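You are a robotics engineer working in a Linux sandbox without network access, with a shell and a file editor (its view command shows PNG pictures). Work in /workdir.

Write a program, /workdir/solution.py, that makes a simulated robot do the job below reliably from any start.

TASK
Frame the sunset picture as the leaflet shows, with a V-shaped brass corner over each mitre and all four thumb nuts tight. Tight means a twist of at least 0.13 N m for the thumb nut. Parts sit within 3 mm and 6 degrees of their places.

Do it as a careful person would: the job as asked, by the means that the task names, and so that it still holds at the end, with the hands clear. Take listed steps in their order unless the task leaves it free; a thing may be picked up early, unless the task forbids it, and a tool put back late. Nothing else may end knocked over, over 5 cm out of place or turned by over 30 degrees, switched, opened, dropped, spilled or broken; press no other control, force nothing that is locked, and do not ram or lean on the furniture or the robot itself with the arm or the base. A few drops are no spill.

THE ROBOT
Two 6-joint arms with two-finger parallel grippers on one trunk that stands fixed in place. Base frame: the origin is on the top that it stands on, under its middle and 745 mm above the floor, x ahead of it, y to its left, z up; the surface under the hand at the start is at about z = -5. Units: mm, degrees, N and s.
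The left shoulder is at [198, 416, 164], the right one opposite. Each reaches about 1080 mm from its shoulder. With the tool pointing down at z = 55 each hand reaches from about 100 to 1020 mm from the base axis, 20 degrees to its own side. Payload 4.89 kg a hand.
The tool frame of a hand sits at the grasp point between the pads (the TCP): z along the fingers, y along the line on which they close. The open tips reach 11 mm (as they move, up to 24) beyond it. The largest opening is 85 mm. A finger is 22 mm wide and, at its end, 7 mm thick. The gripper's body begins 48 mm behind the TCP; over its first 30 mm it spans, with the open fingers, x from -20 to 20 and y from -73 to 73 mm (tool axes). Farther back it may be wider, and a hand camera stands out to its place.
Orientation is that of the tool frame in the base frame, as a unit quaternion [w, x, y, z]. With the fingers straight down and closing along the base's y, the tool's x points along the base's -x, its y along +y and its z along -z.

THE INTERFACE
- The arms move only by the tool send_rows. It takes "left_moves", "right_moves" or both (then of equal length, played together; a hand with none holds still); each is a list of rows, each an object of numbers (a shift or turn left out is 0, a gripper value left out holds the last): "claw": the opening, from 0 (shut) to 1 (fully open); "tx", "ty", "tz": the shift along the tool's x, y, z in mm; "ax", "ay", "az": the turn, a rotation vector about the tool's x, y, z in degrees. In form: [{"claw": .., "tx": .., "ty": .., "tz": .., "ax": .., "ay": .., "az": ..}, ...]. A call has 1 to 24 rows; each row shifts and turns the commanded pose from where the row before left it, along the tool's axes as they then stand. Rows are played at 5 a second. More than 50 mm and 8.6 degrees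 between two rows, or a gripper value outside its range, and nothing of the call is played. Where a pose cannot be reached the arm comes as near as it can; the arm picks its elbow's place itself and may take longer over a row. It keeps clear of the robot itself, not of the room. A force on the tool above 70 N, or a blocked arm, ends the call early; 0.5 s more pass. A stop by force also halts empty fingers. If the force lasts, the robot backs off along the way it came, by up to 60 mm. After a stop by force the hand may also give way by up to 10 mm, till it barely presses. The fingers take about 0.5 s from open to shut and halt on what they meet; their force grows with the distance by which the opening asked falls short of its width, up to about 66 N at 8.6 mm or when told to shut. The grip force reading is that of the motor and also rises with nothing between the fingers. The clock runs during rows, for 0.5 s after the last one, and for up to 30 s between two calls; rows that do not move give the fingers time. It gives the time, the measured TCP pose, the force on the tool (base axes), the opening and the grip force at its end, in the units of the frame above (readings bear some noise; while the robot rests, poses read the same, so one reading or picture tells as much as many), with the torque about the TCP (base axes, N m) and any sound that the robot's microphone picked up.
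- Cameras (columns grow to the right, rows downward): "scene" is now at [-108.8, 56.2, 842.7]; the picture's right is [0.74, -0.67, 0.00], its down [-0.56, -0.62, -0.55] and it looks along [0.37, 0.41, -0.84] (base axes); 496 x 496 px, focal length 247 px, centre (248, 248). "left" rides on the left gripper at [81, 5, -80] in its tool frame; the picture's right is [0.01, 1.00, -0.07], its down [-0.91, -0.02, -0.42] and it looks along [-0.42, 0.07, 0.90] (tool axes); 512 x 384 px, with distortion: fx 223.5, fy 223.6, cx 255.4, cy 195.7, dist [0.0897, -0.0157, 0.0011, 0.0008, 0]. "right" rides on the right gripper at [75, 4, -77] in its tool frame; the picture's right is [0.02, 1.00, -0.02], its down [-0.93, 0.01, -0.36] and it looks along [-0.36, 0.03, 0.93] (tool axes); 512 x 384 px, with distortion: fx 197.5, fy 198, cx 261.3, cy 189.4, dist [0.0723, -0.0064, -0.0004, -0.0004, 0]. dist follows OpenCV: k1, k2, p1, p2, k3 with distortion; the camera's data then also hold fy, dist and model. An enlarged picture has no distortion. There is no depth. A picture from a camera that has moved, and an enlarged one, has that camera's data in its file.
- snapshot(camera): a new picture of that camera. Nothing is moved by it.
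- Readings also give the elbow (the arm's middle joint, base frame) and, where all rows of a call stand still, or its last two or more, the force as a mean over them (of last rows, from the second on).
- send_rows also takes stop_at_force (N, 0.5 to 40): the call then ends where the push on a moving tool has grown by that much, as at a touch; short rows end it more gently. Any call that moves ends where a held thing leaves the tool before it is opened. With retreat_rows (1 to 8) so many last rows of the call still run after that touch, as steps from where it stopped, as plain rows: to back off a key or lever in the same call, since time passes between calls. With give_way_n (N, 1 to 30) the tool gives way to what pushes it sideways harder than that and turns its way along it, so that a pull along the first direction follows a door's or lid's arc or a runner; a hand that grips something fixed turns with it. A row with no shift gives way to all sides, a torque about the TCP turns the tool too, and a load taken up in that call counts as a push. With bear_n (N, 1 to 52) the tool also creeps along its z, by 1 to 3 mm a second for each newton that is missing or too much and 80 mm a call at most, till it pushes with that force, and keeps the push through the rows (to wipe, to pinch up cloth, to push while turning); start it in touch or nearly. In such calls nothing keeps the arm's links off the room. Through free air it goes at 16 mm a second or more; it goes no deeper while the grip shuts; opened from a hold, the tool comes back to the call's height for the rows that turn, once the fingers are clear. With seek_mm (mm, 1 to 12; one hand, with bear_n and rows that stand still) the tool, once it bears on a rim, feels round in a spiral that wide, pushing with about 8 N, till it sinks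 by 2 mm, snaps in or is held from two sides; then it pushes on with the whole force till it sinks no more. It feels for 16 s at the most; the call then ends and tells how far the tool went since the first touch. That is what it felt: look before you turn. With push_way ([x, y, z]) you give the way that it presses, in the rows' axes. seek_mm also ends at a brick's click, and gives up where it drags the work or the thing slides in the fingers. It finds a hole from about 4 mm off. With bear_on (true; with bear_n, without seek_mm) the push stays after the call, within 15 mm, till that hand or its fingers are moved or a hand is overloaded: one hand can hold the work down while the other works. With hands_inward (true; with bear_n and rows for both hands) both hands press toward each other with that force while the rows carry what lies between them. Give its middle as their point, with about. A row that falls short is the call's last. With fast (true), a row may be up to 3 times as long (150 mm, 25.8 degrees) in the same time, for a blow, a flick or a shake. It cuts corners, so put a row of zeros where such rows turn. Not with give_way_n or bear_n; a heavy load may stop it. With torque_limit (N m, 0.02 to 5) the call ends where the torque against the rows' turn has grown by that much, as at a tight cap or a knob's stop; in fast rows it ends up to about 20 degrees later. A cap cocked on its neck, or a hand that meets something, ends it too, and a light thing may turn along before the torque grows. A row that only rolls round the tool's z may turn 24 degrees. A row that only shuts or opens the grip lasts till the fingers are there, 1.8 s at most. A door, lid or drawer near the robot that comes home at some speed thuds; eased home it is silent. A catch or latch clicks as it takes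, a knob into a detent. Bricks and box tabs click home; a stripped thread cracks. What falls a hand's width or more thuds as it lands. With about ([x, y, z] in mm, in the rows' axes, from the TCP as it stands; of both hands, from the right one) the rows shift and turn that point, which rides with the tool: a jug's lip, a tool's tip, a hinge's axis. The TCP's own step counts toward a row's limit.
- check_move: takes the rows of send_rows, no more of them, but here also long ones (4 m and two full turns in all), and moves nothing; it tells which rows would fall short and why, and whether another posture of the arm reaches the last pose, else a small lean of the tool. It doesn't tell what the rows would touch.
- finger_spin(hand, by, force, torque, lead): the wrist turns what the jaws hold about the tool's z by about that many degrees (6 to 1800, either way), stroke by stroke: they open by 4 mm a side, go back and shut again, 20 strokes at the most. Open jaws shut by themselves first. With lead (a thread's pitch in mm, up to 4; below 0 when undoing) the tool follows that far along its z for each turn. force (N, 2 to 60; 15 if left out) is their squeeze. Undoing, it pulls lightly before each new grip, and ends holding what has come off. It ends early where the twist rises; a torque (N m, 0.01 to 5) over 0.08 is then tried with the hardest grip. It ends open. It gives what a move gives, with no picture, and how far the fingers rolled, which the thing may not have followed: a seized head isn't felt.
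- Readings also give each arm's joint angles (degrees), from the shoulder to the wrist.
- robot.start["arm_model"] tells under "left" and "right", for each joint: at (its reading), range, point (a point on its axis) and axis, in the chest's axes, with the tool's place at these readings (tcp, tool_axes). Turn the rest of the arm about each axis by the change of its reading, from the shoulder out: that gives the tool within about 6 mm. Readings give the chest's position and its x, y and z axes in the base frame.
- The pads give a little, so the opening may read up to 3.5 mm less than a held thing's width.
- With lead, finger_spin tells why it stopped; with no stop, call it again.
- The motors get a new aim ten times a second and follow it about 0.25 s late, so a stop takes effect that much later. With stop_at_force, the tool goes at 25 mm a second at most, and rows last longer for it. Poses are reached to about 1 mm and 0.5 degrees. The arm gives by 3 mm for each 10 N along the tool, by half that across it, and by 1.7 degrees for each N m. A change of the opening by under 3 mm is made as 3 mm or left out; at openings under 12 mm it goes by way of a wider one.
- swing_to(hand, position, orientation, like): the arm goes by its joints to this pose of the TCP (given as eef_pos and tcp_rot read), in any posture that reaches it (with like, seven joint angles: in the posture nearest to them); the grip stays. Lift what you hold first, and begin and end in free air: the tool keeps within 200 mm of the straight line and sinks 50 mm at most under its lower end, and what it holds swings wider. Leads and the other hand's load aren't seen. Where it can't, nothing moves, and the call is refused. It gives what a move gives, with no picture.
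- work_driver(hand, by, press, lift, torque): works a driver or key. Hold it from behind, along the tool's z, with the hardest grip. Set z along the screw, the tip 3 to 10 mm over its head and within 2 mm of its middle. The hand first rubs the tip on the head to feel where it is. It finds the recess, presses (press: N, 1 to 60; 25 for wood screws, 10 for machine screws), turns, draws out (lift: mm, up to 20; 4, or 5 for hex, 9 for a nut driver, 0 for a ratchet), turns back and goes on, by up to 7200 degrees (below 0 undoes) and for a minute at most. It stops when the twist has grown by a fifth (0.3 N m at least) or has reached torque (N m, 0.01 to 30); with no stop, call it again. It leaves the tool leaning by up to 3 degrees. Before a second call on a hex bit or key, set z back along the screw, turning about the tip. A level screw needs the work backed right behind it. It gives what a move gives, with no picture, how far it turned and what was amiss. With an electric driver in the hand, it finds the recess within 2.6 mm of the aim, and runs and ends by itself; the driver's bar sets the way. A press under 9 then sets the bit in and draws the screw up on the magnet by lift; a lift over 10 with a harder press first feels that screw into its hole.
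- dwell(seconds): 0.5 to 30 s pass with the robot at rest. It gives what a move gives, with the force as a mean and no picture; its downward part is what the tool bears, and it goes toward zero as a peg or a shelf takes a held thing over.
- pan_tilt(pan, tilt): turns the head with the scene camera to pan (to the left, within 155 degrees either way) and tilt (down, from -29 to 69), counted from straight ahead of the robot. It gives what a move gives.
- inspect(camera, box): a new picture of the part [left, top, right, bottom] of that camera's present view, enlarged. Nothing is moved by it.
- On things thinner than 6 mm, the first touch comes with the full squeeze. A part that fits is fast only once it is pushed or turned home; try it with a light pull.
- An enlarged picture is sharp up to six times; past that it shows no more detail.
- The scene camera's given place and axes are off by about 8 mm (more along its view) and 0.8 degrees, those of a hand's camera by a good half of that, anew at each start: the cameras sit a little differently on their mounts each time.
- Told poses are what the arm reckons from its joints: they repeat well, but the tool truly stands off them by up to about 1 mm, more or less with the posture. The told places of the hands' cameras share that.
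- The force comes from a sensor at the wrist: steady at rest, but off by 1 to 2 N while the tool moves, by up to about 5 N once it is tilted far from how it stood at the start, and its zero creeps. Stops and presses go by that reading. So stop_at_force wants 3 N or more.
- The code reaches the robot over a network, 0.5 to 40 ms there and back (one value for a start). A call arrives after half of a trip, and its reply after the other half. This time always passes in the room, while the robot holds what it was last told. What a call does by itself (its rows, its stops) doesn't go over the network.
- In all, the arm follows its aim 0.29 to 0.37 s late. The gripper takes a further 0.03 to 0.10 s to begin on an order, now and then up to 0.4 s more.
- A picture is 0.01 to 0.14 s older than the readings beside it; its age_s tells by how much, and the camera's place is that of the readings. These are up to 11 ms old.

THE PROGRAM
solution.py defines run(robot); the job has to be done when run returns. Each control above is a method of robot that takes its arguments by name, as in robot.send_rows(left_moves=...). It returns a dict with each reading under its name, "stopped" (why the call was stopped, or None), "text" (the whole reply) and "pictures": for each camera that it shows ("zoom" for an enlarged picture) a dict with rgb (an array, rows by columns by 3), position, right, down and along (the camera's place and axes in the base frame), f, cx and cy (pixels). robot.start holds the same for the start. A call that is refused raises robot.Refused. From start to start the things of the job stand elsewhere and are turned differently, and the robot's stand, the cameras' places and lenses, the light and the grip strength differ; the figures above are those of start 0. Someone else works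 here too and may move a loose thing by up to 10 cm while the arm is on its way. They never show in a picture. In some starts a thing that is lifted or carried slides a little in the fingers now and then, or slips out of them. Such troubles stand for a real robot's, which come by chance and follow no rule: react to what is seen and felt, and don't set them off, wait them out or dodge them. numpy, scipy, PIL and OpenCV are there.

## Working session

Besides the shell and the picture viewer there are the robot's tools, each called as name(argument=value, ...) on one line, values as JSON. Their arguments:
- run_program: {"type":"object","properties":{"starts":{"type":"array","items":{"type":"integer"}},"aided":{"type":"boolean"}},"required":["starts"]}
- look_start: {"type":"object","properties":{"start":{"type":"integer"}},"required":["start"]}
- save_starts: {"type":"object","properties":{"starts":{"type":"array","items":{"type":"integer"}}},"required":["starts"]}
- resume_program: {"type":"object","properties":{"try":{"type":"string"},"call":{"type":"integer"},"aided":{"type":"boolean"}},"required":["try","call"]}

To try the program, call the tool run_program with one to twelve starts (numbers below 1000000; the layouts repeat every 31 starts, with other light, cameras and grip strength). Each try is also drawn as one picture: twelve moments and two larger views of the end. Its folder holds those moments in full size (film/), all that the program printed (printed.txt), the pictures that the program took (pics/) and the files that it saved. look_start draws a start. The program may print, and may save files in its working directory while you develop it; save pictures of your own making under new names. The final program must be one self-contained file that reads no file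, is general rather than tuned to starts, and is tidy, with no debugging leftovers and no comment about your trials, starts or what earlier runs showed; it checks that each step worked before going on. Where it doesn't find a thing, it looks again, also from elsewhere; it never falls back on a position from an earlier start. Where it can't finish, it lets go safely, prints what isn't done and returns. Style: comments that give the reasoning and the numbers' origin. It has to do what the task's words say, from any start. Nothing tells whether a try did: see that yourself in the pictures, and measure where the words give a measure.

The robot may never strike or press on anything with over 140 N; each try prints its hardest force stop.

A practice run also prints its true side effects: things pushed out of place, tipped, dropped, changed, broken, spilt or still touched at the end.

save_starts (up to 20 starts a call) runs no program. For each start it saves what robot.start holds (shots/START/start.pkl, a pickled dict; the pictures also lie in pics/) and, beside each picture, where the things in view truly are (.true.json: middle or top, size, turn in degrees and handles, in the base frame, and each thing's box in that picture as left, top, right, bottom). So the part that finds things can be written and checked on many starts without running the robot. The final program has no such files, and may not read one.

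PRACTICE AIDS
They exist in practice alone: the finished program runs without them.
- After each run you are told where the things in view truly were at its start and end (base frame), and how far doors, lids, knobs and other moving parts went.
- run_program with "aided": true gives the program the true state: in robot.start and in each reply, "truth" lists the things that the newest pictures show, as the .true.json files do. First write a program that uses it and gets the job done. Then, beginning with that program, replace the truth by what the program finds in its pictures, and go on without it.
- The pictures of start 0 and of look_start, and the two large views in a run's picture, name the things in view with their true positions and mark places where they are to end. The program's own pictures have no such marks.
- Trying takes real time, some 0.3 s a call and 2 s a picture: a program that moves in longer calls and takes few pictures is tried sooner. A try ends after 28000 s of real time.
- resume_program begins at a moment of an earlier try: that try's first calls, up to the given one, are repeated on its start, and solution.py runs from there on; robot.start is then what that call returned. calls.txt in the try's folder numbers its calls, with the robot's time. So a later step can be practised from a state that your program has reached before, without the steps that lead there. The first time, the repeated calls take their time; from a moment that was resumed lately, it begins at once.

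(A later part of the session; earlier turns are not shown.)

```bash
cd /workdir && cp -r src old/src_ctx15 && cat src/a_head.py src/b_arm.py
```

```text
"""Frames the sunset picture as the leaflet shows it.

The leaflet's order: picture (face up), spacer, window mount and pane between the back panel's pins, the four rails
onto the pins, a brass corner over each mitre, a thumb nut on each stud.

Units are mm, degrees, N and N m. A pose is a 4 x 4 matrix in the base frame.
"""
import contextlib
import copy
import functools
import itertools

import cv2
import numpy as np
from scipy.ndimage import gaussian_filter1d, maximum_filter
from scipy.optimize import least_squares
from scipy.spatial.transform import Rotation


class Trouble(Exception):
    """A step did not work out; the text says how."""


class Blocked(Trouble):
    """An arm has stopped short."""


class Slipped(Trouble):
    """What a hand held has left it."""


class NoWay(Trouble):
    """An arm cannot get to a pose; it has not moved."""


# ---------------------------------------------------------------------------------------------------------------------
# Poses

def turn(axis, degrees):
    """The pose that turns about the x, y or z axis."""
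    pose = np.eye(4)
    i, j = {'x': (1, 2), 'y': (2, 0), 'z': (0, 1)}[axis]
    c, s = np.cos(np.radians(degrees)), np.sin(np.radians(degrees))
    pose[i, i], pose[i, j], pose[j, i], pose[j, j] = c, -s, s, c
    return pose


def shift(x=0.0, y=0.0, z=0.0):
    pose = np.eye(4)
    pose[:3, 3] = x, y, z
    return pose


def motion(six):
    """The pose of a shift (first three numbers) and a rotation vector in degrees (last three)."""
    pose = shift(*six[:3])
    pose[:3, :3] = cv2.Rodrigues(np.radians(np.asarray(six[3:], float)))[0]
    return pose


def six_of(pose):
    return np.r_[pose[:3, 3], np.degrees(Rotation.from_matrix(pose[:3, :3]).as_rotvec())]


def inverse(pose):
    back = np.eye(4)
    back[:3, :3] = pose[:3, :3].T
    back[:3, 3] = -back[:3, :3] @ pose[:3, 3]
    return back


def apply(pose, points):
    return np.asarray(points, float) @ pose[:3, :3].T + pose[:3, 3]


def yaw_of(pose):
    return np.degrees(np.arctan2(pose[1, 0], pose[0, 0]))


def tilt_of(pose):
    return np.degrees(np.arccos(min(1.0, abs(pose[2, 2]))))


def lying(x, y, z, yaw):
    return shift(x, y, z) @ turn('z', yaw)


def apart(a, b):
    """Distance and angle between two poses."""
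    six = six_of(inverse(a) @ b)
    return np.linalg.norm(six[:3]), np.linalg.norm(six[3:])


def between(a, b, share):
    return a @ motion(share * six_of(inverse(a) @ b))


def unit(vector):
    return vector / np.maximum(np.linalg.norm(vector, axis=-1, keepdims=True), 1e-9)


def box_corners(low, high):
    return np.array(list(itertools.product(*zip(low, high))), float)


DOWN = turn('y', 180)  # the tool pointing down, its camera on the -x side


# ---------------------------------------------------------------------------------------------------------------------
# The arms

LANDING = np.array([0.3, 0.3, 0.3, 0.1, 0.1, 0.1])  # the scatter of the pose read about the pose commanded
NOTHING = np.zeros((0, 3))
TIPS = (11.0, 7.0)  # half the size of the shut finger tips, along the tool's x and y


def tip_reach(opening):
    """How far the finger tips reach beyond the TCP: they swing on 57 mm links, from 11 mm (open) to 24 mm (shut)."""
    return np.sqrt(57.15 ** 2 - (opening / 2 - 4.9) ** 2) - 32.7


class Chain:
    """An arm's kinematics from robot.start['arm_model'], and its links as rows of spheres."""

    def __init__(self, model, chest):
        used = [i for i, axis in enumerate(model['axis']) if np.any(axis)]
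        self.used = used
        self.at = np.array(model['at'])[used]
        self.range = np.array(model['range'])[used]
        self.points = apply(chest, model['point'])[used]
        self.axes = unit(np.array(model['axis'])[used] @ chest[:3, :3].T)
        u, _, vt = np.linalg.svd(np.array(model['tool_axes']).T)
        self.tool = shift(*model['tcp'])
        self.tool[:3, :3] = u @ vt
        self.tool = chest @ self.tool
        self.base = self.points[0]
        self.roll_sign = np.sign(self.axes[5] @ self.tool[:3, 2])
        # The joint housings and tubes, with radii as the scene camera shows them.
        base, shoulder, elbow, wrist1, wrist2, flange = self.points
        side = unit(shoulder - base)
        wrist3 = flange - 100 * self.tool[:3, 2]
        tubes = [(0, base - [0, 0, 100], base + [0, 0, 20], 66), (0, base, shoulder + 20 * side, 62),
                 (1, shoulder, elbow + 131 * side, 52), (2, elbow + 150 * side, elbow, 58), (2, elbow, wrist1, 42),
                 (3, wrist1 - 20 * side, wrist2, 42), (4, wrist2, wrist3, 42),
                 (5, wrist3 - 20 * self.tool[:3, 2], flange + 35 * self.tool[:3, 2], 42)]
        balls = [(link, a + share * (b - a), radius) for link, a, b, radius in tubes
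                 for share in np.linspace(0, 1, 2 + int(np.linalg.norm(b - a) / radius))]
        # The knuckles (73 mm to either side) and the hand camera on its bracket.
        hand = [((0, y, z), 22) for y in (-50, -25, 0, 25, 50) for z in (-75, -50)]
        hand += [((x, y, z), 24) for x, z in ((55, -115), (84, -100)) for y in (-10, 15)]
        balls += [(5, apply(self.tool, point), radius) for point, radius in hand]
        self.link, self.centres, self.radii = (np.array(column) for column in zip(*balls))
        self.swings = np.linalg.norm((self.centres - base)[:, :2], axis=1) > 1

    def links(self, joints):
        poses, pose = [], np.eye(4)
        for point, axis, angle in zip(self.points, self.axes, np.radians(joints - self.at)):
            step = np.eye(4)
            step[:3, :3] = cv2.Rodrigues(axis * angle)[0]
            step[:3, 3] = point - step[:3, :3] @ point
            pose = pose @ step
            poses.append(pose)
        return np.array(poses)

    def forward(self, joints):
        return self.links(joints)[-1] @ self.tool

    def spheres(self, joints):
        poses = self.links(joints)[self.link]
        return np.einsum('nij,nj->ni', poses[:, :3, :3], self.centres) + poses[:, :3, 3]

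    def follow(self, pose, joints):
        """The joint angles for a pose, by damped Newton steps from nearby ones; None where it is out of reach."""
        joints = np.array(joints, float)
        for _ in range(30):
            links = self.links(joints)
            tool = links[-1] @ self.tool
            error = np.r_[pose[:3, 3] - tool[:3, 3], 200 * cv2.Rodrigues(pose[:3, :3] @ tool[:3, :3].T)[0].ravel()]
            if np.linalg.norm(error) < 0.02:
                return joints
            axes = np.einsum('nij,nj->ni', links[:, :3, :3], self.axes)
            points = np.einsum('nij,nj->ni', links[:, :3, :3], self.points) + links[:, :3, 3]
            jacobian = np.c_[np.cross(axes, tool[:3, 3] - points), 200 * axes].T
            step = np.degrees(np.linalg.solve(jacobian.T @ jacobian + 10 * np.eye(6), jacobian.T @ error))
            joints += step * min(1, 25 / np.abs(step).max())
        return None

    def solve(self, pose):
        """The joint angles for a pose with the elbow up and the wrist over the tool, or None."""
        joints = np.array([0, 0, 100, 100, 90, 0.0])
        wrist = pose[:3, 3] - 242 * pose[:3, 2] - self.base
        here = self.forward(joints)[:3, 3] - self.base
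        swing = np.degrees(np.arctan2(wrist[1], wrist[0]) - np.arctan2(here[1], here[0]))
        joints[0] = (swing * self.axes[0, 2] + 180) % 360 - 180
        joints[5] = self.roll_sign * yaw_of(inverse(self.forward(joints)) @ pose)
        joints = self.follow(pose, joints)
        if joints is None:
            return None
        joints[5] = (joints[5] + 180) % 360 - 180
        return joints if self.slack(joints) > 0 else None

    def slack(self, joints):
        """Degrees to the nearest joint limit, less a margin. A stretched elbow and a flat wrist count as limits, and
        so do the angles at which check_move has the arm meet itself: 159 at the elbow, -58 at the shoulder."""
        limits = np.minimum(joints - self.range[:, 0], self.range[:, 1] - joints).min() - 4
        return min(limits, joints[2] - 25, 70 - abs(joints[4] - 90), 2 * (158 - joints[2]), joints[1] + 55)


class Arm:
    """One arm: its last readings, the pose last commanded (rows count from that one) and what it holds."""

    def __init__(self, cell, name):
        start = cell.robot.start
        chest = shift(*start['chest position'])
        chest[:3, :3] = np.array(start['chest axes']).T
        self.cell, self.name = cell, name
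        self.chain = Chain(start['arm_model'][name], chest)
        self.aim, self.doubt = self.pose, np.diag(LANDING ** 2)
        self.parking = self.joints
        self.held = self.hold = self.source = None  # the part in the fingers, the tool's pose on it, and where it lay
        self.barred = []  # joint angles at which the robot would not let the arm go on
        self.lowered = False  # whether the fingers are down among things
        self.mounts = []  # the camera's told pose on the tool, once for each picture
        self.camera_error = np.zeros(6)
        self.calibrated = False
        self.note_mount(start['pictures'][name])

    def reading(self, what):
        return self.cell.readings[f'{self.name}_{what}']

    @property
    def pose(self):
        w, x, y, z = self.reading('tcp_rot')
        pose = shift(*self.reading('eef_pos'))
        pose[:3, :3] = Rotation.from_quat([x, y, z, w]).as_matrix()
        return pose

    @property
    def joints(self):
        return np.array(self.reading('joint angles'))[self.chain.used]

    @property
    def force(self):
        return np.array(self.reading('force'))

    @property
    def torque(self):
        return np.array(self.reading('wrist_torque'))

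    @property
    def opening(self):
        return self.reading('opening')

    @property
    def load(self):
        """Points on what the hand holds, in the tool frame."""
        return apply(inverse(self.hold), self.held.hull()) if self.held else NOTHING

    def note_mount(self, data):
        self.mounts.append(inverse(self.pose) @ told_pose(data))

    @property
    def mount(self):
        """The told pose of the camera on the tool. The mean evens out the rounding of the tool's quaternion."""
        first = self.mounts[0]
        return first @ motion(np.median([six_of(inverse(first) @ mount) for mount in self.mounts], axis=0))

    def rows(self, poses):
        """Rows from the commanded pose through these poses, and where they end. A step too long for a row is split.

        Rows are rounded to 0.1 mm and degrees, so each one takes up what the rounding of the last has left over."""
        rows, here = [], self.aim
        for pose in poses:
            distance, angle = apart(here, pose)
            count, first = int(max(distance / 49, angle / 8.3)) + 1, here
            for i in range(1, count + 1):
                step = np.round(six_of(inverse(here) @ between(first, pose, i / count)), 1)
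                rows.append(dict(zip(('tx', 'ty', 'tz', 'ax', 'ay', 'az'), step.tolist())))
                here = here @ motion(step)
        return rows, here

    def send(self, rows, **options):
        """Plays rows. True if the force or torque limit that was asked for ended them; any other stop is trouble."""
        reply = self.cell.call('send_rows', **{f'{self.name}_moves': rows}, **options)
        stopped = reply['stopped'] or ''
        if 'out of reach' in reply['text']:
            self.barred.append(self.joints)
            stopped = stopped or 'a pose is out of reach'
        if stopped:
            self.reset_aim()
        if stopped and 'asked' not in stopped:
            raise (Slipped if 'left the tool' in stopped else Blocked)(f'the {self.name} arm: {stopped}')
        return bool(stopped)

    def play(self, poses, opening=None, **options):
        """Moves through the poses, one row each. True if a touch ended the move."""
        rows, end = self.rows(poses)
        path = sum(abs(row[key]) for row in rows for key in ('tx', 'ty', 'tz'))
        if opening is not None:
            rows[0]['claw'] = float(np.clip(opening / 85, 0, 1))
        if any(self.send(rows[i:i + 24], **options) for i in range(0, len(rows), 24)):
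            return True
        back = inverse(end) @ self.aim
        self.aim = end
        # The commanded pose is never told, and 0.1 degrees of error in it grow to 1 mm over a long move. So a Kalman
        # filter corrects it from each landing in free air.
        carry = np.kron(np.eye(2), back[:3, :3])
        carry[:3, 3:] = np.radians(np.cross(back[:3, 3], back[:3, :3].T).T)
        self.doubt = carry @ self.doubt @ carry.T + np.diag(LANDING ** 2) / 25
        error = six_of(inverse(self.aim) @ self.pose)
        if path > 50 and not options and np.max(np.abs(error) / LANDING) > 8:  # a stop under load has thrown it off
            self.reset_aim()
        elif path > 2 and not options:
            gain = self.doubt @ np.linalg.inv(self.doubt + np.diag(LANDING ** 2))
            self.aim, self.doubt = self.aim @ motion(gain @ error), self.doubt - gain @ self.doubt
        return False

    def reset_aim(self):
        """After a stop the robot counts from where the tool stands."""
        self.aim, self.doubt = self.pose, np.diag(LANDING ** 2)

    def line(self, goal, step=30.0, **options):
        """Moves straight to the goal in rows of this many mm."""
        distance, angle = apart(self.aim, goal)
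        count = int(max(distance / step, angle / min(8, step))) + 1
        return self.play([between(self.aim, goal, (i + 1) / count) for i in range(count)], **options)

    def rise(self, height):
        """Straight up, gently at first."""
        self.play([shift(z=height * share) @ self.aim for share in (0.06, 0.18, 0.36, 0.64, 1)])
        self.lowered = False

    def lower(self, goal, force=4.0, step=3.0):
        """Moves straight to the goal unless something is touched; the tool then barely presses on that."""
        self.lowered = True
        return self.line(goal, step, stop_at_force=force)

    def grip(self, opening):
        self.play([self.aim], opening=opening)

    def settle(self, goal):
        """Goes to a pose in free air. The joints stick within 0.5 mm, so a poor landing is made anew from aside."""
        self.line(goal)
        for attempt in range(3):
            if np.hypot(*(inverse(goal) @ self.pose)[:2, 3]) < 0.45 + 0.1 * attempt:
                break
            self.play([goal @ shift(2, 2 - 4 * (attempt % 2), -2), goal, goal])

    def roll(self, angle, advance=0.0, **options):
        """Advances along the tool, then turns the last joint to this angle in the 24 degree rows allowed for that."""
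        degrees = angle - self.chain.roll_sign * self.joints[5]
        count = int(abs(degrees) / 23.9) + 1
        step = round(degrees / count, 1)
        self.aim = self.aim @ lying(0, 0, advance, step * count)
        return self.send([{'tz': advance}] + [{'az': step}] * count, **options)

    def wiggle(self, radius, force):
        """Bears down with this force while it circles twice, as one eases a part onto pins."""
        centre = self.aim
        ring = [shift(*apply(turn('z', angle), [radius, 0, 0])) @ centre for angle in range(0, 720, 60)]
        way = {'push_way': np.round(-centre[2, :3], 3).tolist()} if tilt_of(centre) > 5 else {}
        self.play([centre, *ring, centre, centre], bear_n=force, **way)
        # The push stays on after the call, and the arm gives 0.3 mm for each newton of it.
        self.aim = shift(z=self.pose[2, 3] - 0.3 * force - centre[2, 3]) @ centre
        self.doubt[2, 2] += 1
```

```bash
cd /workdir && cat src/c_camera.py src/d_parts.py
```

```text
# ---------------------------------------------------------------------------------------------------------------------
# Pictures

def told_pose(data):
    u, _, vt = np.linalg.svd(np.array([data['right'], data['down'], data['along']], float).T)
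    pose = shift(*data['position'])
    pose[:3, :3] = u @ vt
    return pose


class Picture:
    """A picture with its camera. `hidden` lists convex bodies (corner points, base frame) that stand in the way."""

    def __init__(self, data, error=np.zeros(6), hidden=()):
        self.rgb = np.asarray(data['rgb'], np.float32)
        self.told = told_pose(data)
        self.pose = self.told @ motion(error)
        self.focal = np.array([data['f'], data.get('fy', data['f'])])
        self.centre = np.array([data['cx'], data['cy']]) - 0.5  # the told centre counts from the pixels' corners
        self.distortion = np.array(data.get('dist', np.zeros(5)), float)
        self.size = np.array(self.rgb.shape[1::-1])
        self.hidden = list(hidden)

    @property
    def place(self):
        return self.pose[:3, 3]

    def clear(self):
        return self.open_view(margin=1).astype(np.float32)

    def grain(self):
        """Which way the edges run: a vector at twice the angle of their normal, of length 1 where one is clear."""
        gy, gx = np.gradient(np.log(cv2.GaussianBlur(self.rgb, (0, 0), 0.8) + 20), axis=(0, 1))
        field = np.dstack([(gx * gx - gy * gy).sum(2), (2 * gx * gy).sum(2)])
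        return cv2.GaussianBlur(field / ((gx * gx + gy * gy).sum(2) + 0.02 ** 2)[..., None], (0, 0), 1.2)

    def project(self, points, pose=None):
        """Pixel places and depths of points. What lies behind or far beside the camera lands outside the picture."""
        local = apply(inverse(self.pose if pose is None else pose), points)
        depth = local[..., 2]
        x, y = local[..., 0] / np.maximum(depth, 1e-3), local[..., 1] / np.maximum(depth, 1e-3)
        r2 = np.minimum(x * x + y * y, 3.0)  # the lens formula folds back far outside the picture
        k1, k2, p1, p2, k3 = self.distortion
        gain = 1 + r2 * (k1 + r2 * (k2 + r2 * k3))
        xy = np.stack([x * gain + 2 * p1 * np.clip(x * y, -3, 3) + p2 * (r2 + 2 * np.minimum(x * x, 3)),
                       y * gain + 2 * p2 * np.clip(x * y, -3, 3) + p1 * (r2 + 2 * np.minimum(y * y, 3))], -1)
        return np.clip(xy * self.focal + self.centre, -2e4, 2e4), depth

    def colours(self, pixels, image=None):
        pixels = pixels.astype(np.float32)
        return cv2.remap(self.rgb if image is None else image, pixels[..., 0], pixels[..., 1], cv2.INTER_LINEAR,
                         borderMode=cv2.BORDER_REPLICATE)

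    def open_view(self, more=(), margin=3):
        """A mask of the pixels that no known body covers."""
        mask = np.ones(self.rgb.shape[:2], np.uint8)
        for body in [*self.hidden, *more]:
            pairs = np.array(list(itertools.combinations(body, 2)))
            points = (pairs[:, :1] + np.linspace(0, 1, 7)[:, None] * (pairs[:, 1:] - pairs[:, :1])).reshape(-1, 3)
            pixels, depth = self.project(points)
            if (depth > 5).sum() > 2:
                cv2.fillConvexPoly(mask, cv2.convexHull(np.round(pixels[depth > 5]).astype(np.int32)), 0)
        return cv2.erode(mask, np.ones((2 * margin + 1,) * 2, np.uint8), borderValue=0)


def gripper_bodies(tool, opening):
    """The fingers and their links as boxes, a little larger than they show in the hand's own pictures."""
    half, tip = opening / 2, tip_reach(opening)
    bodies = [box_corners((-40, -45, -140), (40, 45, -62))]
    for side in (-1, 1):
        bodies.append(box_corners((-12.5, side * (half - 1), tip - 42), (12.5, side * (half + 15), tip + 1)))
        bodies.append(np.r_[box_corners((-21, side * (half - 1), tip - 52), (21, side * (half + 34), tip - 32)),
                            box_corners((-21, side * 5, -80), (21, side * 76, -62))])
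    return [apply(tool, body) for body in bodies]


# ---------------------------------------------------------------------------------------------------------------------
# Fitting a part's outline to the edges in pictures

class Outline:
    """Points on a part's edges, each with the edge's direction, the way out of the face, and the wall below it."""

    def __init__(self, points=(), along=(), outward=(), wall=None):
        self.points, self.along, self.outward = (np.reshape(a, (-1, 3)).astype(float) for a in (points, along, outward))
        self.wall = np.zeros_like(self.points) + (0 if wall is None else wall)

    def columns(self):
        return self.points, self.along, self.outward, self.wall

    def __add__(self, other):
        return Outline(*(np.r_[a, b] for a, b in zip(self.columns(), other.columns())))

    def __getitem__(self, which):
        return Outline(*(column[which] for column in self.columns()))

    def moved(self, pose):
        return Outline(apply(pose, self.points), *(column @ pose[:3, :3].T for column in self.columns()[1:]))

    def solid(self):
        """With the walls' lower edges too: where a wall shows, that edge is the one against the background."""
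        walled = self[self.wall.any(1)]
        return self + Outline(walled.points + walled.wall, walled.along, walled.outward, -walled.wall)

    def scaled(self, scale, swell=0.0):
        return Outline(self.points * scale + swell * self.outward, self.along, self.outward, self.wall * scale)


def polygon(corners, z=0.0, wall=0.0, spacing=3.0):
    """The outline of a face that lies to the left of the way round these corners; they are left out themselves."""
    outline = Outline()
    for a, b in zip(corners, [*corners[1:], corners[0]]):
        a, b = np.r_[a, z], np.r_[b, z]
        length, along = np.linalg.norm(b - a), unit(b - a)
        steps = np.linspace(2, length - 2, max(6, int(length / spacing)))[:, None]
        outline += Outline(a + steps * along, [along] * len(steps), [[along[1], -along[0], 0]] * len(steps), [0, 0, -wall])
    return outline


def rectangle(a, b):
    return [(-a, -b), (a, -b), (a, b), (-a, b)]


def circle(x, y, z, radius, hole=False, count=16, wall=0.0):
    angles = np.arange(count) * 2 * np.pi / count
    radial = np.c_[np.cos(angles), np.sin(angles), np.zeros(count)]
    return Outline([x, y, z] + radius * radial, np.cross([0, 0, 1], radial), -radial if hole else radial, [0, 0, -wall])


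def find_edges(picture, outline, reach, mask):
    """Looks across the outline, `reach` mm to either side, for the first clear change from the face's own colour.

    Returns which points are in view, which of them found an edge, the edges' pixel places and their normals."""
    pixels, depth = picture.project(outline.points)
    along = unit(picture.project(outline.points + 0.3 * outline.along)[0] - pixels)
    normal = along[:, ::-1] * [1, -1]
    normal *= np.sign(np.sum(normal * (picture.project(outline.points + 0.3 * outline.outward)[0] - pixels), 1))[:, None]
    span = np.clip(reach * picture.focal[0] / np.maximum(depth, 20), 2, 40)
    # Where the wall below an edge shows, its two borders blur into one or are taken for each other: leave those out.
    wall = np.sum(normal * (picture.project(outline.points + outline.wall)[0] - pixels), 1)
    seen = (depth > 20) & (wall < 0.7)
    for side in (-1, 0, 1):
        at = np.clip(np.round(pixels + side * (np.minimum(span, 6) + 1)[:, None] * normal), 0, picture.size - 1).astype(int)
        seen &= mask[at[:, 1], at[:, 0]] > 0
    found = np.zeros(len(pixels), bool)
    if not seen.any():
        return seen, found, pixels, normal
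    widest = np.ceil(span[seen].max()) + 3
    steps = np.arange(-widest, widest + 0.1, 0.5)
    limit = span[seen, None]
    across = pixels[seen, None] + np.clip(steps, -limit - 3, limit + 3)[..., None] * normal[seen, None]
    profile = sum(picture.colours(across + k * along[seen, None]) for k in (-1.5, -0.5, 0.5, 1.5)) / 4
    profile = gaussian_filter1d(profile, 1.5, axis=1)
    slope = 2 * np.linalg.norm(np.gradient(profile, axis=1), axis=2)
    # A peak of the slope counts for less the more the colour has already changed 3 pixels before it.
    strayed = np.maximum.accumulate(np.linalg.norm(profile - profile[:, :1], axis=2), axis=1)
    strayed = np.pad(strayed, ((0, 0), (6, 0)))[:, :-6]
    score = slope * np.exp(-strayed / 25) * (slope == maximum_filter(slope, (1, 3))) * (np.abs(steps) <= limit)
    best, each = np.clip(score.argmax(1), 1, len(steps) - 2), np.arange(len(score))
    before, peak, after = (slope[each, best + k] for k in (-1, 0, 1))
    fraction = np.clip(0.5 * (before - after) / np.minimum(before - 2 * peak + after, -1e-6), -1, 1)
    found[seen] = score[each, best] > 2.5  # grey levels a pixel; the grain stays below that
    pixels[seen] += (steps[best] + 0.5 * fraction)[:, None] * normal[seen]
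    return seen, found, pixels, normal


def fit_edges(pictures, outline_at, start, spread, reaches, camera_at=None, hidden=(), tolerance=0.7):
    """Finds the numbers for which outline_at(numbers) lies on the pictures' edges.

    `spread` says how far each number is expected to be from `start`. The search narrows through `reaches` (mm).
    Returns the numbers, and the share of the points in view that lie on an edge."""
    start, spread = np.array(start, float), np.array(spread, float)
    numbers, masks = start.copy(), [picture.open_view(hidden) for picture in pictures]

    def misses(numbers):
        points, result = outline_at(numbers).points, []
        for picture, (_, found, pixels, normal) in zip(pictures, edges):
            at, depth = picture.project(points[found], camera_at and camera_at(picture, numbers))
            result.append(np.sum((at - pixels[found]) * normal[found], 1) * depth / picture.focal[0])
        return np.concatenate(result)

    for reach in reaches:
        if camera_at:
            for picture in pictures:
                picture.pose = camera_at(picture, numbers)
        edges = [find_edges(picture, outline_at(numbers), reach, mask) for picture, mask in zip(pictures, masks)]
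        # Neighbouring points err together, so a picture counts as 25 measurements however many points it has.
        weight = min(1, 25 * len(pictures) / (1 + sum(found.sum() for _, found, *_ in edges)))

        def residuals(numbers):
            miss = misses(numbers) * 5 / reach
            return np.r_[np.sign(miss) * np.sqrt(weight * np.log1p(miss * miss)), (numbers - start) / spread]

        numbers = least_squares(residuals, numbers, x_scale=spread, max_nfev=12).x
    in_view = sum(int(seen.sum()) for seen, *_ in edges)
    return numbers, np.sum(np.abs(misses(numbers)) < tolerance) / max(in_view, 20)


def fit_pose(pictures, outline, pose, spread, reaches=(4, 2, 1), frame=None, hidden=(), tolerance=0.7):
    """Refines a part's pose by shifts and turns in `frame` (its own, if none is given), each within about `spread`.

    Blur makes bright parts look a little larger and dark ones smaller; a seventh number takes that up."""
    frame = pose if frame is None else frame
    within = inverse(frame) @ pose

    def outline_at(numbers):
        return outline.scaled(1, numbers[6]).moved(frame @ motion(numbers[:6]) @ within)

    numbers, share = fit_edges(pictures, outline_at, np.zeros(7), [*spread, 0.05], reaches, None, hidden, tolerance)
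    return frame @ motion(numbers[:6]) @ within, share


# ---------------------------------------------------------------------------------------------------------------------
# The parts. Sizes were measured from calibrated close-ups, for a 200 x 150 picture; a kit is these times one scale.

PANEL = (119.0, 94.0, 13.0)  # half length, half width, thickness
SHEET = (100.0, 75.0)  # half length and half width of picture, spacer, mount and pane; the pins leave 0.5 mm round them
THICKNESS = {'picture': 3.0, 'spacer': 5.0, 'mount': 3.0, 'pane': 3.0}
LEVEL = {'picture': 0.0, 'spacer': 3.0, 'mount': 8.0, 'pane': 11.0}  # of each sheet's underside over the panel
RACK = (50.0, 39.5, 26.0)  # half length, half width and height of the rack in which picture and pane stand
SLOT_GAP, SLOT_FLOOR = 45.0, 6.0  # between its two slots, and the height of their bottom
BAR = {'spacer': 12.0, 'mount': 23.0}  # from the outer edge to the window
STUD = (103.0, 78.0, 35.5)  # place and height of a threaded stud; a pin stands 32 mm from it along either side
PIN_GAP, PIN_HEIGHT = 32.0, 27.0  # the pins taper from 5 to 2 mm at the top, so they catch what is within 1.7 mm
RAIL_HALF = {'long rail': 118.5, 'short rail': 93.5}
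RAIL_OUT, RAIL_IN = 16.0, 10.0  # from the holes' line to the outer and the inner edge
RAIL_HEIGHT, RAIL_LIP, RAIL_FOOT = 22.0, 8.0, 12.0  # its section is an L: the thickness of its lip and of its foot
LEG_HALF, LEG_END, BRASS = 8.75, 43.75, 4.0  # a corner's leg: half its width, knee hole to its end, thickness
NUT_RADIUS, NUT_HEIGHT, DOME = 9.4, 13.5, (8.6, 11.0)  # the dome: its rim's radius and height
ORDER = ('picture', 'spacer', 'mount', 'pane', 'long rail', 'short rail', 'corner', 'nut')
UPRIGHT = ('picture', 'pane')  # these stand in the rack
LEAFLET_SLOPE = 54.0  # degrees from the level; it is 400 to 440 mm wide and up to 280 high


@functools.lru_cache(maxsize=None)
def shape_of(kind):
    """A part's outline and the boxes (low and high corner) that hold it, in its own frame.

    That frame lies in the underside: in the middle for the sheets and a nut, between the holes of a rail (y outward),
    in the knee hole of a corner (legs along -x and -y). The panel's lies in its top."""
    if kind == 'panel':
        a, b, thickness = PANEL
        studs = [((x - 3, y - 3, 0), (x + 3, y + 3, STUD[2])) for x, y in rectangle(*STUD[:2])]
        pins = [((x - 3, y - 3, 0), (x + 3, y + 3, PIN_HEIGHT))
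                for x, y in rectangle(STUD[0] - PIN_GAP, STUD[1]) + rectangle(STUD[0], STUD[1] - PIN_GAP)]
        return polygon(rectangle(a, b), 0, thickness), [((-a, -b, -thickness), (a, b, 0)), *studs, *pins]
    if kind == 'rack':
        a, b, top = RACK
        return polygon(rectangle(a, b), top, top), [((-a, -b, 0), (a, b, top))]
    if kind in THICKNESS:
        (a, b), top = SHEET, THICKNESS[kind]
        outline = polygon(rectangle(a, b), top, top)
        if kind not in BAR:
            return outline, [((-a, -b, 0), (a, b, top))]
        c, d = a - BAR[kind], b - BAR[kind]
        return (outline + polygon(rectangle(c, d)[::-1], top, top),
                [((-a, -b, 0), (a, -d, top)), ((-a, d, 0), (a, b, top)),
                 ((-a, -b, 0), (-c, b, top)), ((c, -b, 0), (a, b, top))])
    if kind in RAIL_HALF:
        half, inner = RAIL_HALF[kind], RAIL_HALF[kind] - RAIL_OUT - RAIL_IN
        corners = [(half, RAIL_OUT), (-half, RAIL_OUT), (-inner, -RAIL_IN), (inner, -RAIL_IN)]
        outline = polygon(corners, RAIL_HEIGHT, RAIL_LIP, 2.0)
        notch = half + 0.5 - RAIL_OUT  # where the stud passes through the mitre
        outline = outline[np.hypot(np.abs(outline.points[:, 0]) - notch, outline.points[:, 1]) > 5]
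        for side in (-1, 1):
            outline += circle(side * (notch - PIN_GAP), 0, RAIL_HEIGHT, 2.7, hole=True)
        return outline, [((-inner - 6, -RAIL_IN, 0), (inner + 6, RAIL_OUT, RAIL_HEIGHT)),
                         ((-half, 3, 0), (half, RAIL_OUT, RAIL_HEIGHT))]
    if kind == 'corner':
        w, e = LEG_HALF, LEG_END
        outline = polygon([(w, w), (-e, w), (-e, -w), (-w, -w), (-w, -e), (w, -e)], BRASS, BRASS, 1.5)
        for x, y in ((0, 0), (-PIN_GAP, 0), (0, -PIN_GAP)):
            outline += circle(x, y, BRASS, 3.25, hole=True)
        return outline, [((-e, -w, 0), (w, w, BRASS)), ((-w, -e, 0), (w, w, BRASS))]
    r = NUT_RADIUS
    rim = circle(0, 0, DOME[1], DOME[0], count=48, wall=DOME[1])
    rim.wall += (r - DOME[0]) * rim.outward
    return rim.solid(), [((-r, -r, 0), (r, r, NUT_HEIGHT))]


def fallen_outlines(kind):
    """How else a fallen part may look from above: a rail on its outer side or tipped onto its lip, a nut on its side."""
    if kind in RAIL_HALF:
        half, inner = RAIL_HALF[kind], RAIL_HALF[kind] - RAIL_OUT - RAIL_IN
        return [polygon([(half, 14), (-half, 14), (-half, -8), (half, -8)], 14, 14),
                polygon([(half, 20), (-half, 20), (-half, 3), (-inner, -14), (inner, -14), (half, 3)], 12, 12)]
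    return [polygon(rectangle(NUT_HEIGHT / 2, NUT_RADIUS), NUT_RADIUS, NUT_RADIUS, 1.5)] * (kind == 'nut')


class Part:
    def __init__(self, kind, pose, scale):
        self.kind, self.pose, self.scale = kind, pose, scale
        self.seat = None  # its pose on the panel, once it is there
        self.done = False  # of a sheet that was felt to lie flat, or a nut that is tight
        self.nominal, self.nominal_boxes = shape_of(kind)

    @property
    def outline(self):
        return self.nominal.scaled(self.scale)

    @property
    def boxes(self):
        return np.array(self.nominal_boxes, float) * self.scale

    @property
    def centre(self):
        return apply(self.pose, self.boxes.mean((0, 1)))

    @property
    def stands(self):
        return tilt_of(self.pose) > 60

    def bodies(self):
        return [apply(self.pose, box_corners(*box)) for box in self.boxes]

    def hull(self):
        """Points all over the part, in its own frame, no more than 40 mm apart."""
        grids = [[np.linspace(a, b, 2 + int((b - a) / 40)) for a, b in zip(*box)] for box in self.boxes]
        return np.concatenate([np.array(list(itertools.product(*grid))) for grid in grids])

    def distance(self, points, axes=3):
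        """How far points are from the part; with two axes, as seen from above."""
        local = apply(inverse(self.pose), points)[..., :axes]
        return np.min([box_distance(local, *box) for box in self.boxes[..., :axes]], axis=0)


def box_distance(points, low, high):
    beyond = np.maximum(low - points, points - high)
    return np.linalg.norm(np.maximum(beyond, 0), axis=-1) + np.minimum(beyond.max(-1), 0)


def seats_of(kind, scale):
    """The places for a kind of part on the panel. Each entry lists the turns in which the part fits there."""
    if kind in THICKNESS:
        return [[lying(0, 0, LEVEL[kind] * scale, yaw) for yaw in (0, 180)]]
    if kind in RAIL_HALF:
        yaws, out = ((0, 180), STUD[1]) if kind == 'long rail' else ((90, 270), STUD[0])
        return [[turn('z', yaw) @ shift(y=out * scale)] for yaw in yaws]
    studs = zip(rectangle(STUD[0] * scale, STUD[1] * scale), (180, 270, 0, 90))
    if kind == 'corner':
        return [[lying(x, y, RAIL_HEIGHT * scale, yaw)] for (x, y), yaw in studs]
    return [[lying(x, y, (RAIL_HEIGHT + BRASS) * scale, yaw) for yaw in range(0, 360, 45)] for (x, y), _ in studs]
```

```bash
cd /workdir && cat src/e_cell.py
```

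```text
# ---------------------------------------------------------------------------------------------------------------------
# The cell: what is known of the room, and moves through it. One arm works at a time while the other waits aside.

POLE = [((0, 0, z), 55) for z in (0, 40)] + [((-0.17 * z, 0, z), 40) for z in range(80, 880, 40)]  # the head's stand
PARKED = (330.0, 430.0)  # a waiting hand's distance from its base, and its height
CARRY = 68.0  # over the table; clears the finished frame, which is 53 mm high
RACK_ZONE = ((-340, 400, 0), (-90, 620, 175))  # from the leaflet's foot: kept clear of until the upright sheets are found
WAYS = [*itertools.product((CARRY, 130, 200, 300), ((0, 2000), (340, 2000)), (True, False)),
        *itertools.product((100, 200, 300, 400), ((340, 600), (340, 480), (300, 300)), (False,))]


class Cell:
    def __init__(self, robot):
        self.robot = robot
        self.readings = dict(robot.start)
        self.left, self.right = Arm(self, 'left'), Arm(self, 'right')
        self.working = self.left
        self.table = -5.0  # as told, until it is measured
        self.scale = 1.0
        self.parts = []
        self.panel = None
        self.slot = None  # where the picture stood in the rack
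        self.leaflet = None  # the pose of the middle of its foot, x toward the wall
        self.leaflet_half = 260.0  # half its width, with room for error until it is measured
        self.carry = 230.0  # the least height of a way; it clears the upright sheets until these are found
        self.surveys = 0
        self.attempt = 0  # at the present step; a new attempt looks from another side
        self.mistaken = []  # (kind, place) of what proved not to be there
        self.astray = set()  # the kinds of which a part has fallen or is missing: it may lie anywhere and anyhow
        self.lost = {}  # where a picture or pane that has fallen was last known to be
        self.spot = None  # the clear place on the mat to which a stray part was last brought

    def call(self, name, **arguments):
        try:
            reply = getattr(self.robot, name)(**arguments)
        except self.robot.Refused as refusal:
            raise Trouble(f'{name} was refused: {refusal}') from refusal
        self.readings.update(reply)
        return reply

    @property
    def arms(self):
        """Those that can work, the one that is at work first."""
        return [arm for arm in (self.working, self.other(self.working)) if arm.calibrated]

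    def handiest(self, point):
        """The arm for which a point is nearest to the middle of its reach."""
        return min(self.arms or [self.left], key=lambda arm: abs(np.linalg.norm(point - arm.chain.base) - 450))

    def other(self, arm):
        return self.right if arm is self.left else self.left

    def loose(self, *kinds):
        return [part for part in self.parts if part.seat is None and part.kind in kinds]

    def seated(self, *kinds):
        return [part for part in self.parts if part.seat is not None and part.kind in kinds]

    def free_seats(self, kind):
        taken = [part.seat[:2, 3] for part in self.seated(kind)]
        return [turns for turns in seats_of(kind, self.scale)
                if not any(np.linalg.norm(turns[0][:2, 3] - place) < 20 for place in taken)]

    def set_panel(self, pose):
        self.panel.pose = pose
        for part in self.seated(*ORDER):
            part.pose = pose @ part.seat

    def unseat(self, part, reason):
        """The part will be looked for from its seat on, before any other."""
        self.parts.remove(part)
        self.parts.insert(0, part)
        part.seat = None
        self.astray.add(part.kind)
        return Trouble(f'the {part.kind} {reason}')

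    def forget(self, part, reason):
        self.parts.remove(part)
        self.mistaken.append((part.kind, part.pose[:2, 3]))
        return Trouble(f'the {part.kind} {reason}')

    # Clearance

    def leaflet_distance(self, points):
        if self.leaflet is None:
            return np.full(len(points), 999.0)
        x, y, z = np.moveaxis(apply(inverse(self.leaflet), points), -1, 0)
        slope = np.radians(LEAFLET_SLOPE)
        wedge = np.maximum.reduce([np.cos(slope) * z - np.sin(slope) * x, np.abs(y) - self.leaflet_half, z - 285])
        return np.minimum(wedge, 185 - x)  # the wall is just behind its top

    def room_distance(self, points):
        """How far points are from the leaflet, the wall behind it, the head's stand and the sheets in the rack."""
        centres, radii = (np.array(column) for column in zip(*POLE))
        distance = np.min(np.linalg.norm(points[:, None] - centres, axis=2) - radii, axis=1)
        distance = np.minimum(distance, self.leaflet_distance(points))
        if self.leaflet is not None and self.slot is None:
            distance = np.minimum(distance, box_distance(apply(inverse(self.leaflet), points), *RACK_ZONE))
        for part in self.loose(*UPRIGHT):  # thickened, so that no way passes through between two of its steps
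            distance = np.minimum(distance, part.distance(points) - 15) if part.stands else distance
        return distance

    def room_clearance(self, arm, joints):
        """The rack may stand close to the base, which turns on the spot and so needs no margin."""
        return np.min((self.room_distance(arm.chain.spheres(joints)) - arm.chain.radii)[arm.chain.swings])

    def clearance(self, arm, joints, load=NOTHING, parked=False):
        """The least room that the arm, and what it holds, has to the room and to the other arm (once it is parked)."""
        centres, radii, link = arm.chain.spheres(joints), arm.chain.radii, arm.chain.link
        other = self.other(arm)
        theirs = other.chain.spheres(other.parking if parked else other.joints)
        points = apply(arm.chain.forward(joints), np.r_[load, [[0, 0, 15]]])
        least = np.where(link < 5, 50, 0.7 * radii)  # check_move has the arms meet at these gaps; 50 is safe for all

        def gap(a, a_radii, b, b_radii):
            return np.min(np.linalg.norm(a[:, None] - b, axis=2) - np.reshape(a_radii, (-1, 1)) - b_radii)

        return min(self.room_clearance(arm, joints),
                   np.min((centres[:, 2] - radii)[(link > 0) & (link < 5)]) - self.table - 55,
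                   max(gap(centres, radii + 50, theirs, other.chain.radii), gap(centres, radii + least, theirs, other.chain.radii) / 4),
                   gap(centres[link == 5], radii[link == 5], centres[link < 2], radii[link < 2]),
                   gap(points, 12, centres[link < 3], radii[link < 3]), gap(points, 0, theirs, other.chain.radii),
                   np.min(self.room_distance(points)) + 10, *(4 * np.abs(joints - stop).max() - 12 for stop in arm.barred))

    def ease(self, arm, poses, load=NOTHING):
        """How comfortable a run of poses is: its least clearance in mm or slack in thirds of a degree; 30 is plenty."""
        joints, least = arm.chain.solve(poses[0]), 30.0
        for pose in poses:
            joints = None if joints is None else arm.chain.follow(pose, joints)
            if joints is None:
                return -99.0
            least = min(least, self.clearance(arm, joints, load, parked=True), 3 * arm.chain.slack(joints))
        return least

    # Ways

    def raised(self, arm, pose, height):
        """The pose, lifted if need be till the fingers and what they hold are this high over the table."""
        lowest = apply(pose, np.r_[arm.load, [[0, 0, 24]]])[:, 2].min()
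        return shift(z=max(0, self.table + height - lowest)) @ pose

    def way(self, arm, goal, height, straight, radii):
        """Joint angles along a way: up to `height`, to within `radii` of the arm's base, across in a straight line or
        by the joints, and likewise down to the goal. None where the arm cannot follow."""
        chain = arm.chain
        tops = [self.raised(arm, pose, height) for pose in (arm.aim, goal)]
        spokes = [(pose[:3, 3] - chain.base)[:2] for pose in tops]
        ends = [shift(*unit(spoke) * np.clip(np.linalg.norm(spoke), *radii) - spoke) @ top for spoke, top in zip(spokes, tops)]
        path = [chain.follow(arm.aim, arm.joints)]

        def extend(a, b):
            distance, angle = apart(a, b)
            count = int(max(distance / 40, angle / 8)) + 1
            for i in range(count if distance + angle > 0.5 else 0):
                if path[-1] is not None:
                    path.append(chain.follow(between(a, b, (i + 1) / count), path[-1]))

        extend(arm.aim, tops[0])
        extend(tops[0], ends[0])
        if straight:
            extend(*ends)
        else:
            first, last = path[-1], chain.solve(goal)
            last = chain.follow(ends[1], last)
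            if first is None or last is None:
                return None
            poses = [chain.forward(first + share * (last - first)) for share in np.linspace(0, 1, 9)]
            length, angle = np.sum([apart(a, b) for a, b in zip(poses, poses[1:])], axis=0)
            count = int(max(length / 42, angle / 7.8)) + 1
            for share in np.arange(1, count + 1) / count:  # the joints' way may sag: keep it up
                joints = first + share * (last - first)
                path.append(chain.follow(self.raised(arm, chain.forward(joints), height), joints))
        extend(ends[1], tops[1])
        extend(tops[1], goal)
        return None if any(joints is None or chain.slack(joints) < -3 for joints in path[1:]) else path

    def travel(self, arm, goal, opening=None):
        """Takes the lowest way to the goal that keeps 20 mm clear of everything and 35 mm clear of the leaflet, which a
        touch can knock over; or as clear as its ends are."""
        last = arm.chain.solve(goal)
        if last is None:
            raise NoWay(f'the {arm.name} arm does not reach {goal[:3, 3].round()}')
        half = (arm.opening if opening is None else opening) / 2 + 7
        load = np.r_[arm.load, [[0, -half, 15], [0, half, 15]]]

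        def gaps(joints):
            to_leaflet = min(np.min(self.leaflet_distance(arm.chain.spheres(joints)) - arm.chain.radii),
                             np.min(self.leaflet_distance(apply(arm.chain.forward(joints), load))))
            return np.array([self.clearance(arm, joints, load), to_leaflet])

        wanted, ways = np.min([(20, 35), gaps(arm.joints) - 2, gaps(last) - 2], axis=0), []
        for height, radii, straight in WAYS:
            path = self.way(arm, goal, max(height, self.carry), straight, radii)
            if path is None:
                continue
            steps = [a + share * (b - a) for a, b in zip(path, path[1:]) for share in (1 / 3, 2 / 3, 1)]
            least = np.min([wanted, *map(gaps, steps)], axis=0)
            if np.all(least >= np.min([2 * wanted, wanted, (3, 8)], axis=0)):
                ways.append((np.sum((least - wanted) * [1, 0.3]), [arm.chain.forward(joints) for joints in path[1:-1]] + [goal]))
            if np.all(least >= wanted):
                break
        if not ways:
            raise NoWay(f'the {arm.name} arm finds no clear way to {goal[:3, 3].round()}')
        poses = max(ways, key=lambda way: way[0])[1]
        if arm.held:  # start and stop gently with a part in the hand
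            poses = [between(arm.aim, poses[0], 0.3), *poses[:-1], between(([arm.aim] + poses)[-2], goal, 0.7), goal]
        start = arm.aim
        try:
            arm.play(poses, opening)
            if np.linalg.norm(arm.force) > 15:
                raise Blocked(f'the {arm.name} hand has met something')
        except Blocked:  # back off along the way, or every new way would start in the same touch
            reached = np.argmin([sum(apart(arm.pose, pose)) for pose in poses])
            arm.play([start, *poses][reached::-1][:3])
            raise
        if max(apart(arm.aim, goal)) > 1:
            arm.line(goal)
        distance, angle = apart(arm.pose, goal)
        if distance > 6 or angle > 3:
            raise Trouble(f'the {arm.name} arm ended {distance:.0f} mm and {angle:.0f} degrees off its aim')

    def draw_in(self, arm):
        """Back toward its base and up, without any swing: the one move that is safe before the room is known."""
        away = unit((arm.aim[:3, 3] - arm.chain.base)[:2])
        goal = lying(*(arm.chain.base[:2] + PARKED[0] * away), PARKED[1], yaw_of(arm.aim @ DOWN)) @ DOWN
        arm.line(arm.chain.forward(np.r_[arm.joints[0], arm.chain.solve(goal)[1:]]), 45, opening=85)
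        arm.parking = arm.joints

    def choose_parking(self):
        """An arm waits drawn in, and swung outward as far as the wall and the sheets in the rack let it: 120 degrees
        take even its shoulder, which sticks out sideways, out of the other arm's way."""
        for arm, side in ((self.left, 1), (self.right, -1)):
            def is_free(joints):
                centres, radii = arm.chain.spheres(joints), arm.chain.radii
                return np.min(self.leaflet_distance(centres) - radii) > 110 and self.room_clearance(arm, joints) > 20

            sweep = [arm.chain.solve(lying(*arm.chain.base[:2], PARKED[1], side * swing) @ shift(x=PARKED[0]) @ DOWN)
                     for swing in range(-20, 125, 5)]
            for arm.parking in itertools.takewhile(is_free, itertools.dropwhile(lambda joints: not is_free(joints), sweep)):
                pass

    def park(self, arm):
        if np.abs(arm.joints - arm.parking).max() > 3:
            self.travel(arm, arm.chain.forward(arm.parking), opening=85)

    def change_to(self, arm):
        self.park(self.other(arm))
        self.working = arm

    def heading(self, arm, point):
        """The yaw at which the hand's camera is on the side of the arm's own base."""
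        return np.degrees(np.arctan2(*(point - arm.chain.base)[1::-1]))

    # Pictures

    def arm_bodies(self, looking=None):
        """The arms, what they hold and the head's stand as small convex bodies, to mask them in pictures."""
        ball = unit(np.array([p for p in itertools.product((-1, 0, 1), repeat=3) if any(p)], float))[::2]
        spheres, grippers = POLE[:14], []
        for arm in (self.left, self.right):
            keep = arm.chain.link < (5 if arm is looking else 6)
            spheres += zip(arm.chain.spheres(arm.joints)[keep], arm.chain.radii[keep])
            grippers += gripper_bodies(arm.pose, arm.opening)
            if arm.held:
                grippers += Part(arm.held.kind, arm.pose @ inverse(arm.hold), self.scale).bodies()
        return [centre + 1.15 * radius * np.r_[ball, -ball] for centre, radius in spheres] + grippers

    def overview(self, point):
        """The head camera's picture toward a point."""
        self.call('pan_tilt', pan=round(np.degrees(np.arctan2(point[1], point[0] + 150))), tilt=55)
        self.call('dwell', seconds=0.5)
        return Picture(self.call('snapshot', camera='scene')['pictures']['scene'], hidden=self.arm_bodies())

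    def look(self, arm):
        arm.play([arm.aim])  # a picture is older than the readings, so the arm has to have stood a moment
        data = self.call('snapshot', camera=arm.name)['pictures'][arm.name]
        arm.note_mount(data)
        return Picture(data, arm.camera_error, gripper_bodies(arm.pose, arm.opening))

    def enlarge(self, arm, picture, points, margin):
        """An enlarged picture of where these points lie in one just taken, with a margin in mm round them."""
        points = np.reshape(points, (-1, 1, 3)) + box_corners((-margin, -margin, 0), (margin, margin, 0))
        pixels = np.clip(picture.project(points.reshape(-1, 3))[0], 0, picture.size - 1)
        low, high = pixels.min(0), pixels.max(0)
        half = np.clip(((high - low + 16) / picture.size).max(), 1 / 6, 1) * picture.size / 2  # sharp up to 6 times
        middle = np.clip((low + high) / 2, half, picture.size - half)
        box = np.r_[middle - half, middle + half].astype(int).tolist()
        return Picture(self.call('inspect', camera=arm.name, box=box)['pictures']['zoom'], arm.camera_error, picture.hidden)

    def in_sight(self, arm, tool, point):
        """False if an arm would stand between the hand's camera and the point."""
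        ray = np.linspace((tool @ arm.mount)[:3, 3], point, 20)[:, None]
        other = self.other(arm)
        return all((np.linalg.norm(ray - chain.spheres(joints), axis=2) > chain.radii)[:, chain.link < 4].all()
                   for chain, joints in ((arm.chain, arm.chain.solve(tool)), (other.chain, other.joints)))

    def view(self, arm, point, height, directions=None):
        """A list with one picture of a point, taken this high over it from the first of the directions (yaw, lean) that
        leaves the arm room; empty if none does. The point shows 10 degrees over the middle, since the fingers take up
        the picture's lower part. At a lean of 15 degrees it is straight below the camera."""
        if arm is not self.working:
            self.change_to(arm)
        if directions is None:
            yaw = self.heading(arm, point) + 70 * self.attempt
            directions = directions_of(yaw + np.array([0, 180, -90, 90, -45, 45]), (12, -5, 28, -22, 45))
        for room, (yaw, lean) in itertools.product((20, 4), directions):
            tool = turn('z', yaw) @ turn('y', lean) @ DOWN
            camera = tool @ arm.mount
            sight = camera[:3, :3] @ [0, -0.174, 0.985]
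            pose = shift(*(point - camera[:3, 3] + sight * height / sight[2])) @ tool
            if self.ease(arm, [pose], arm.load) > room and self.in_sight(arm, pose, point):
                try:
                    self.travel(arm, pose, opening=None if arm.held else 85)
                except NoWay:
                    continue
                picture = self.look(arm)
                picture.hidden = self.arm_bodies(arm)
                return [picture]
        return []


def directions_of(yaws, leans):
    return [(yaw, lean) for lean in leans for yaw in yaws]
```

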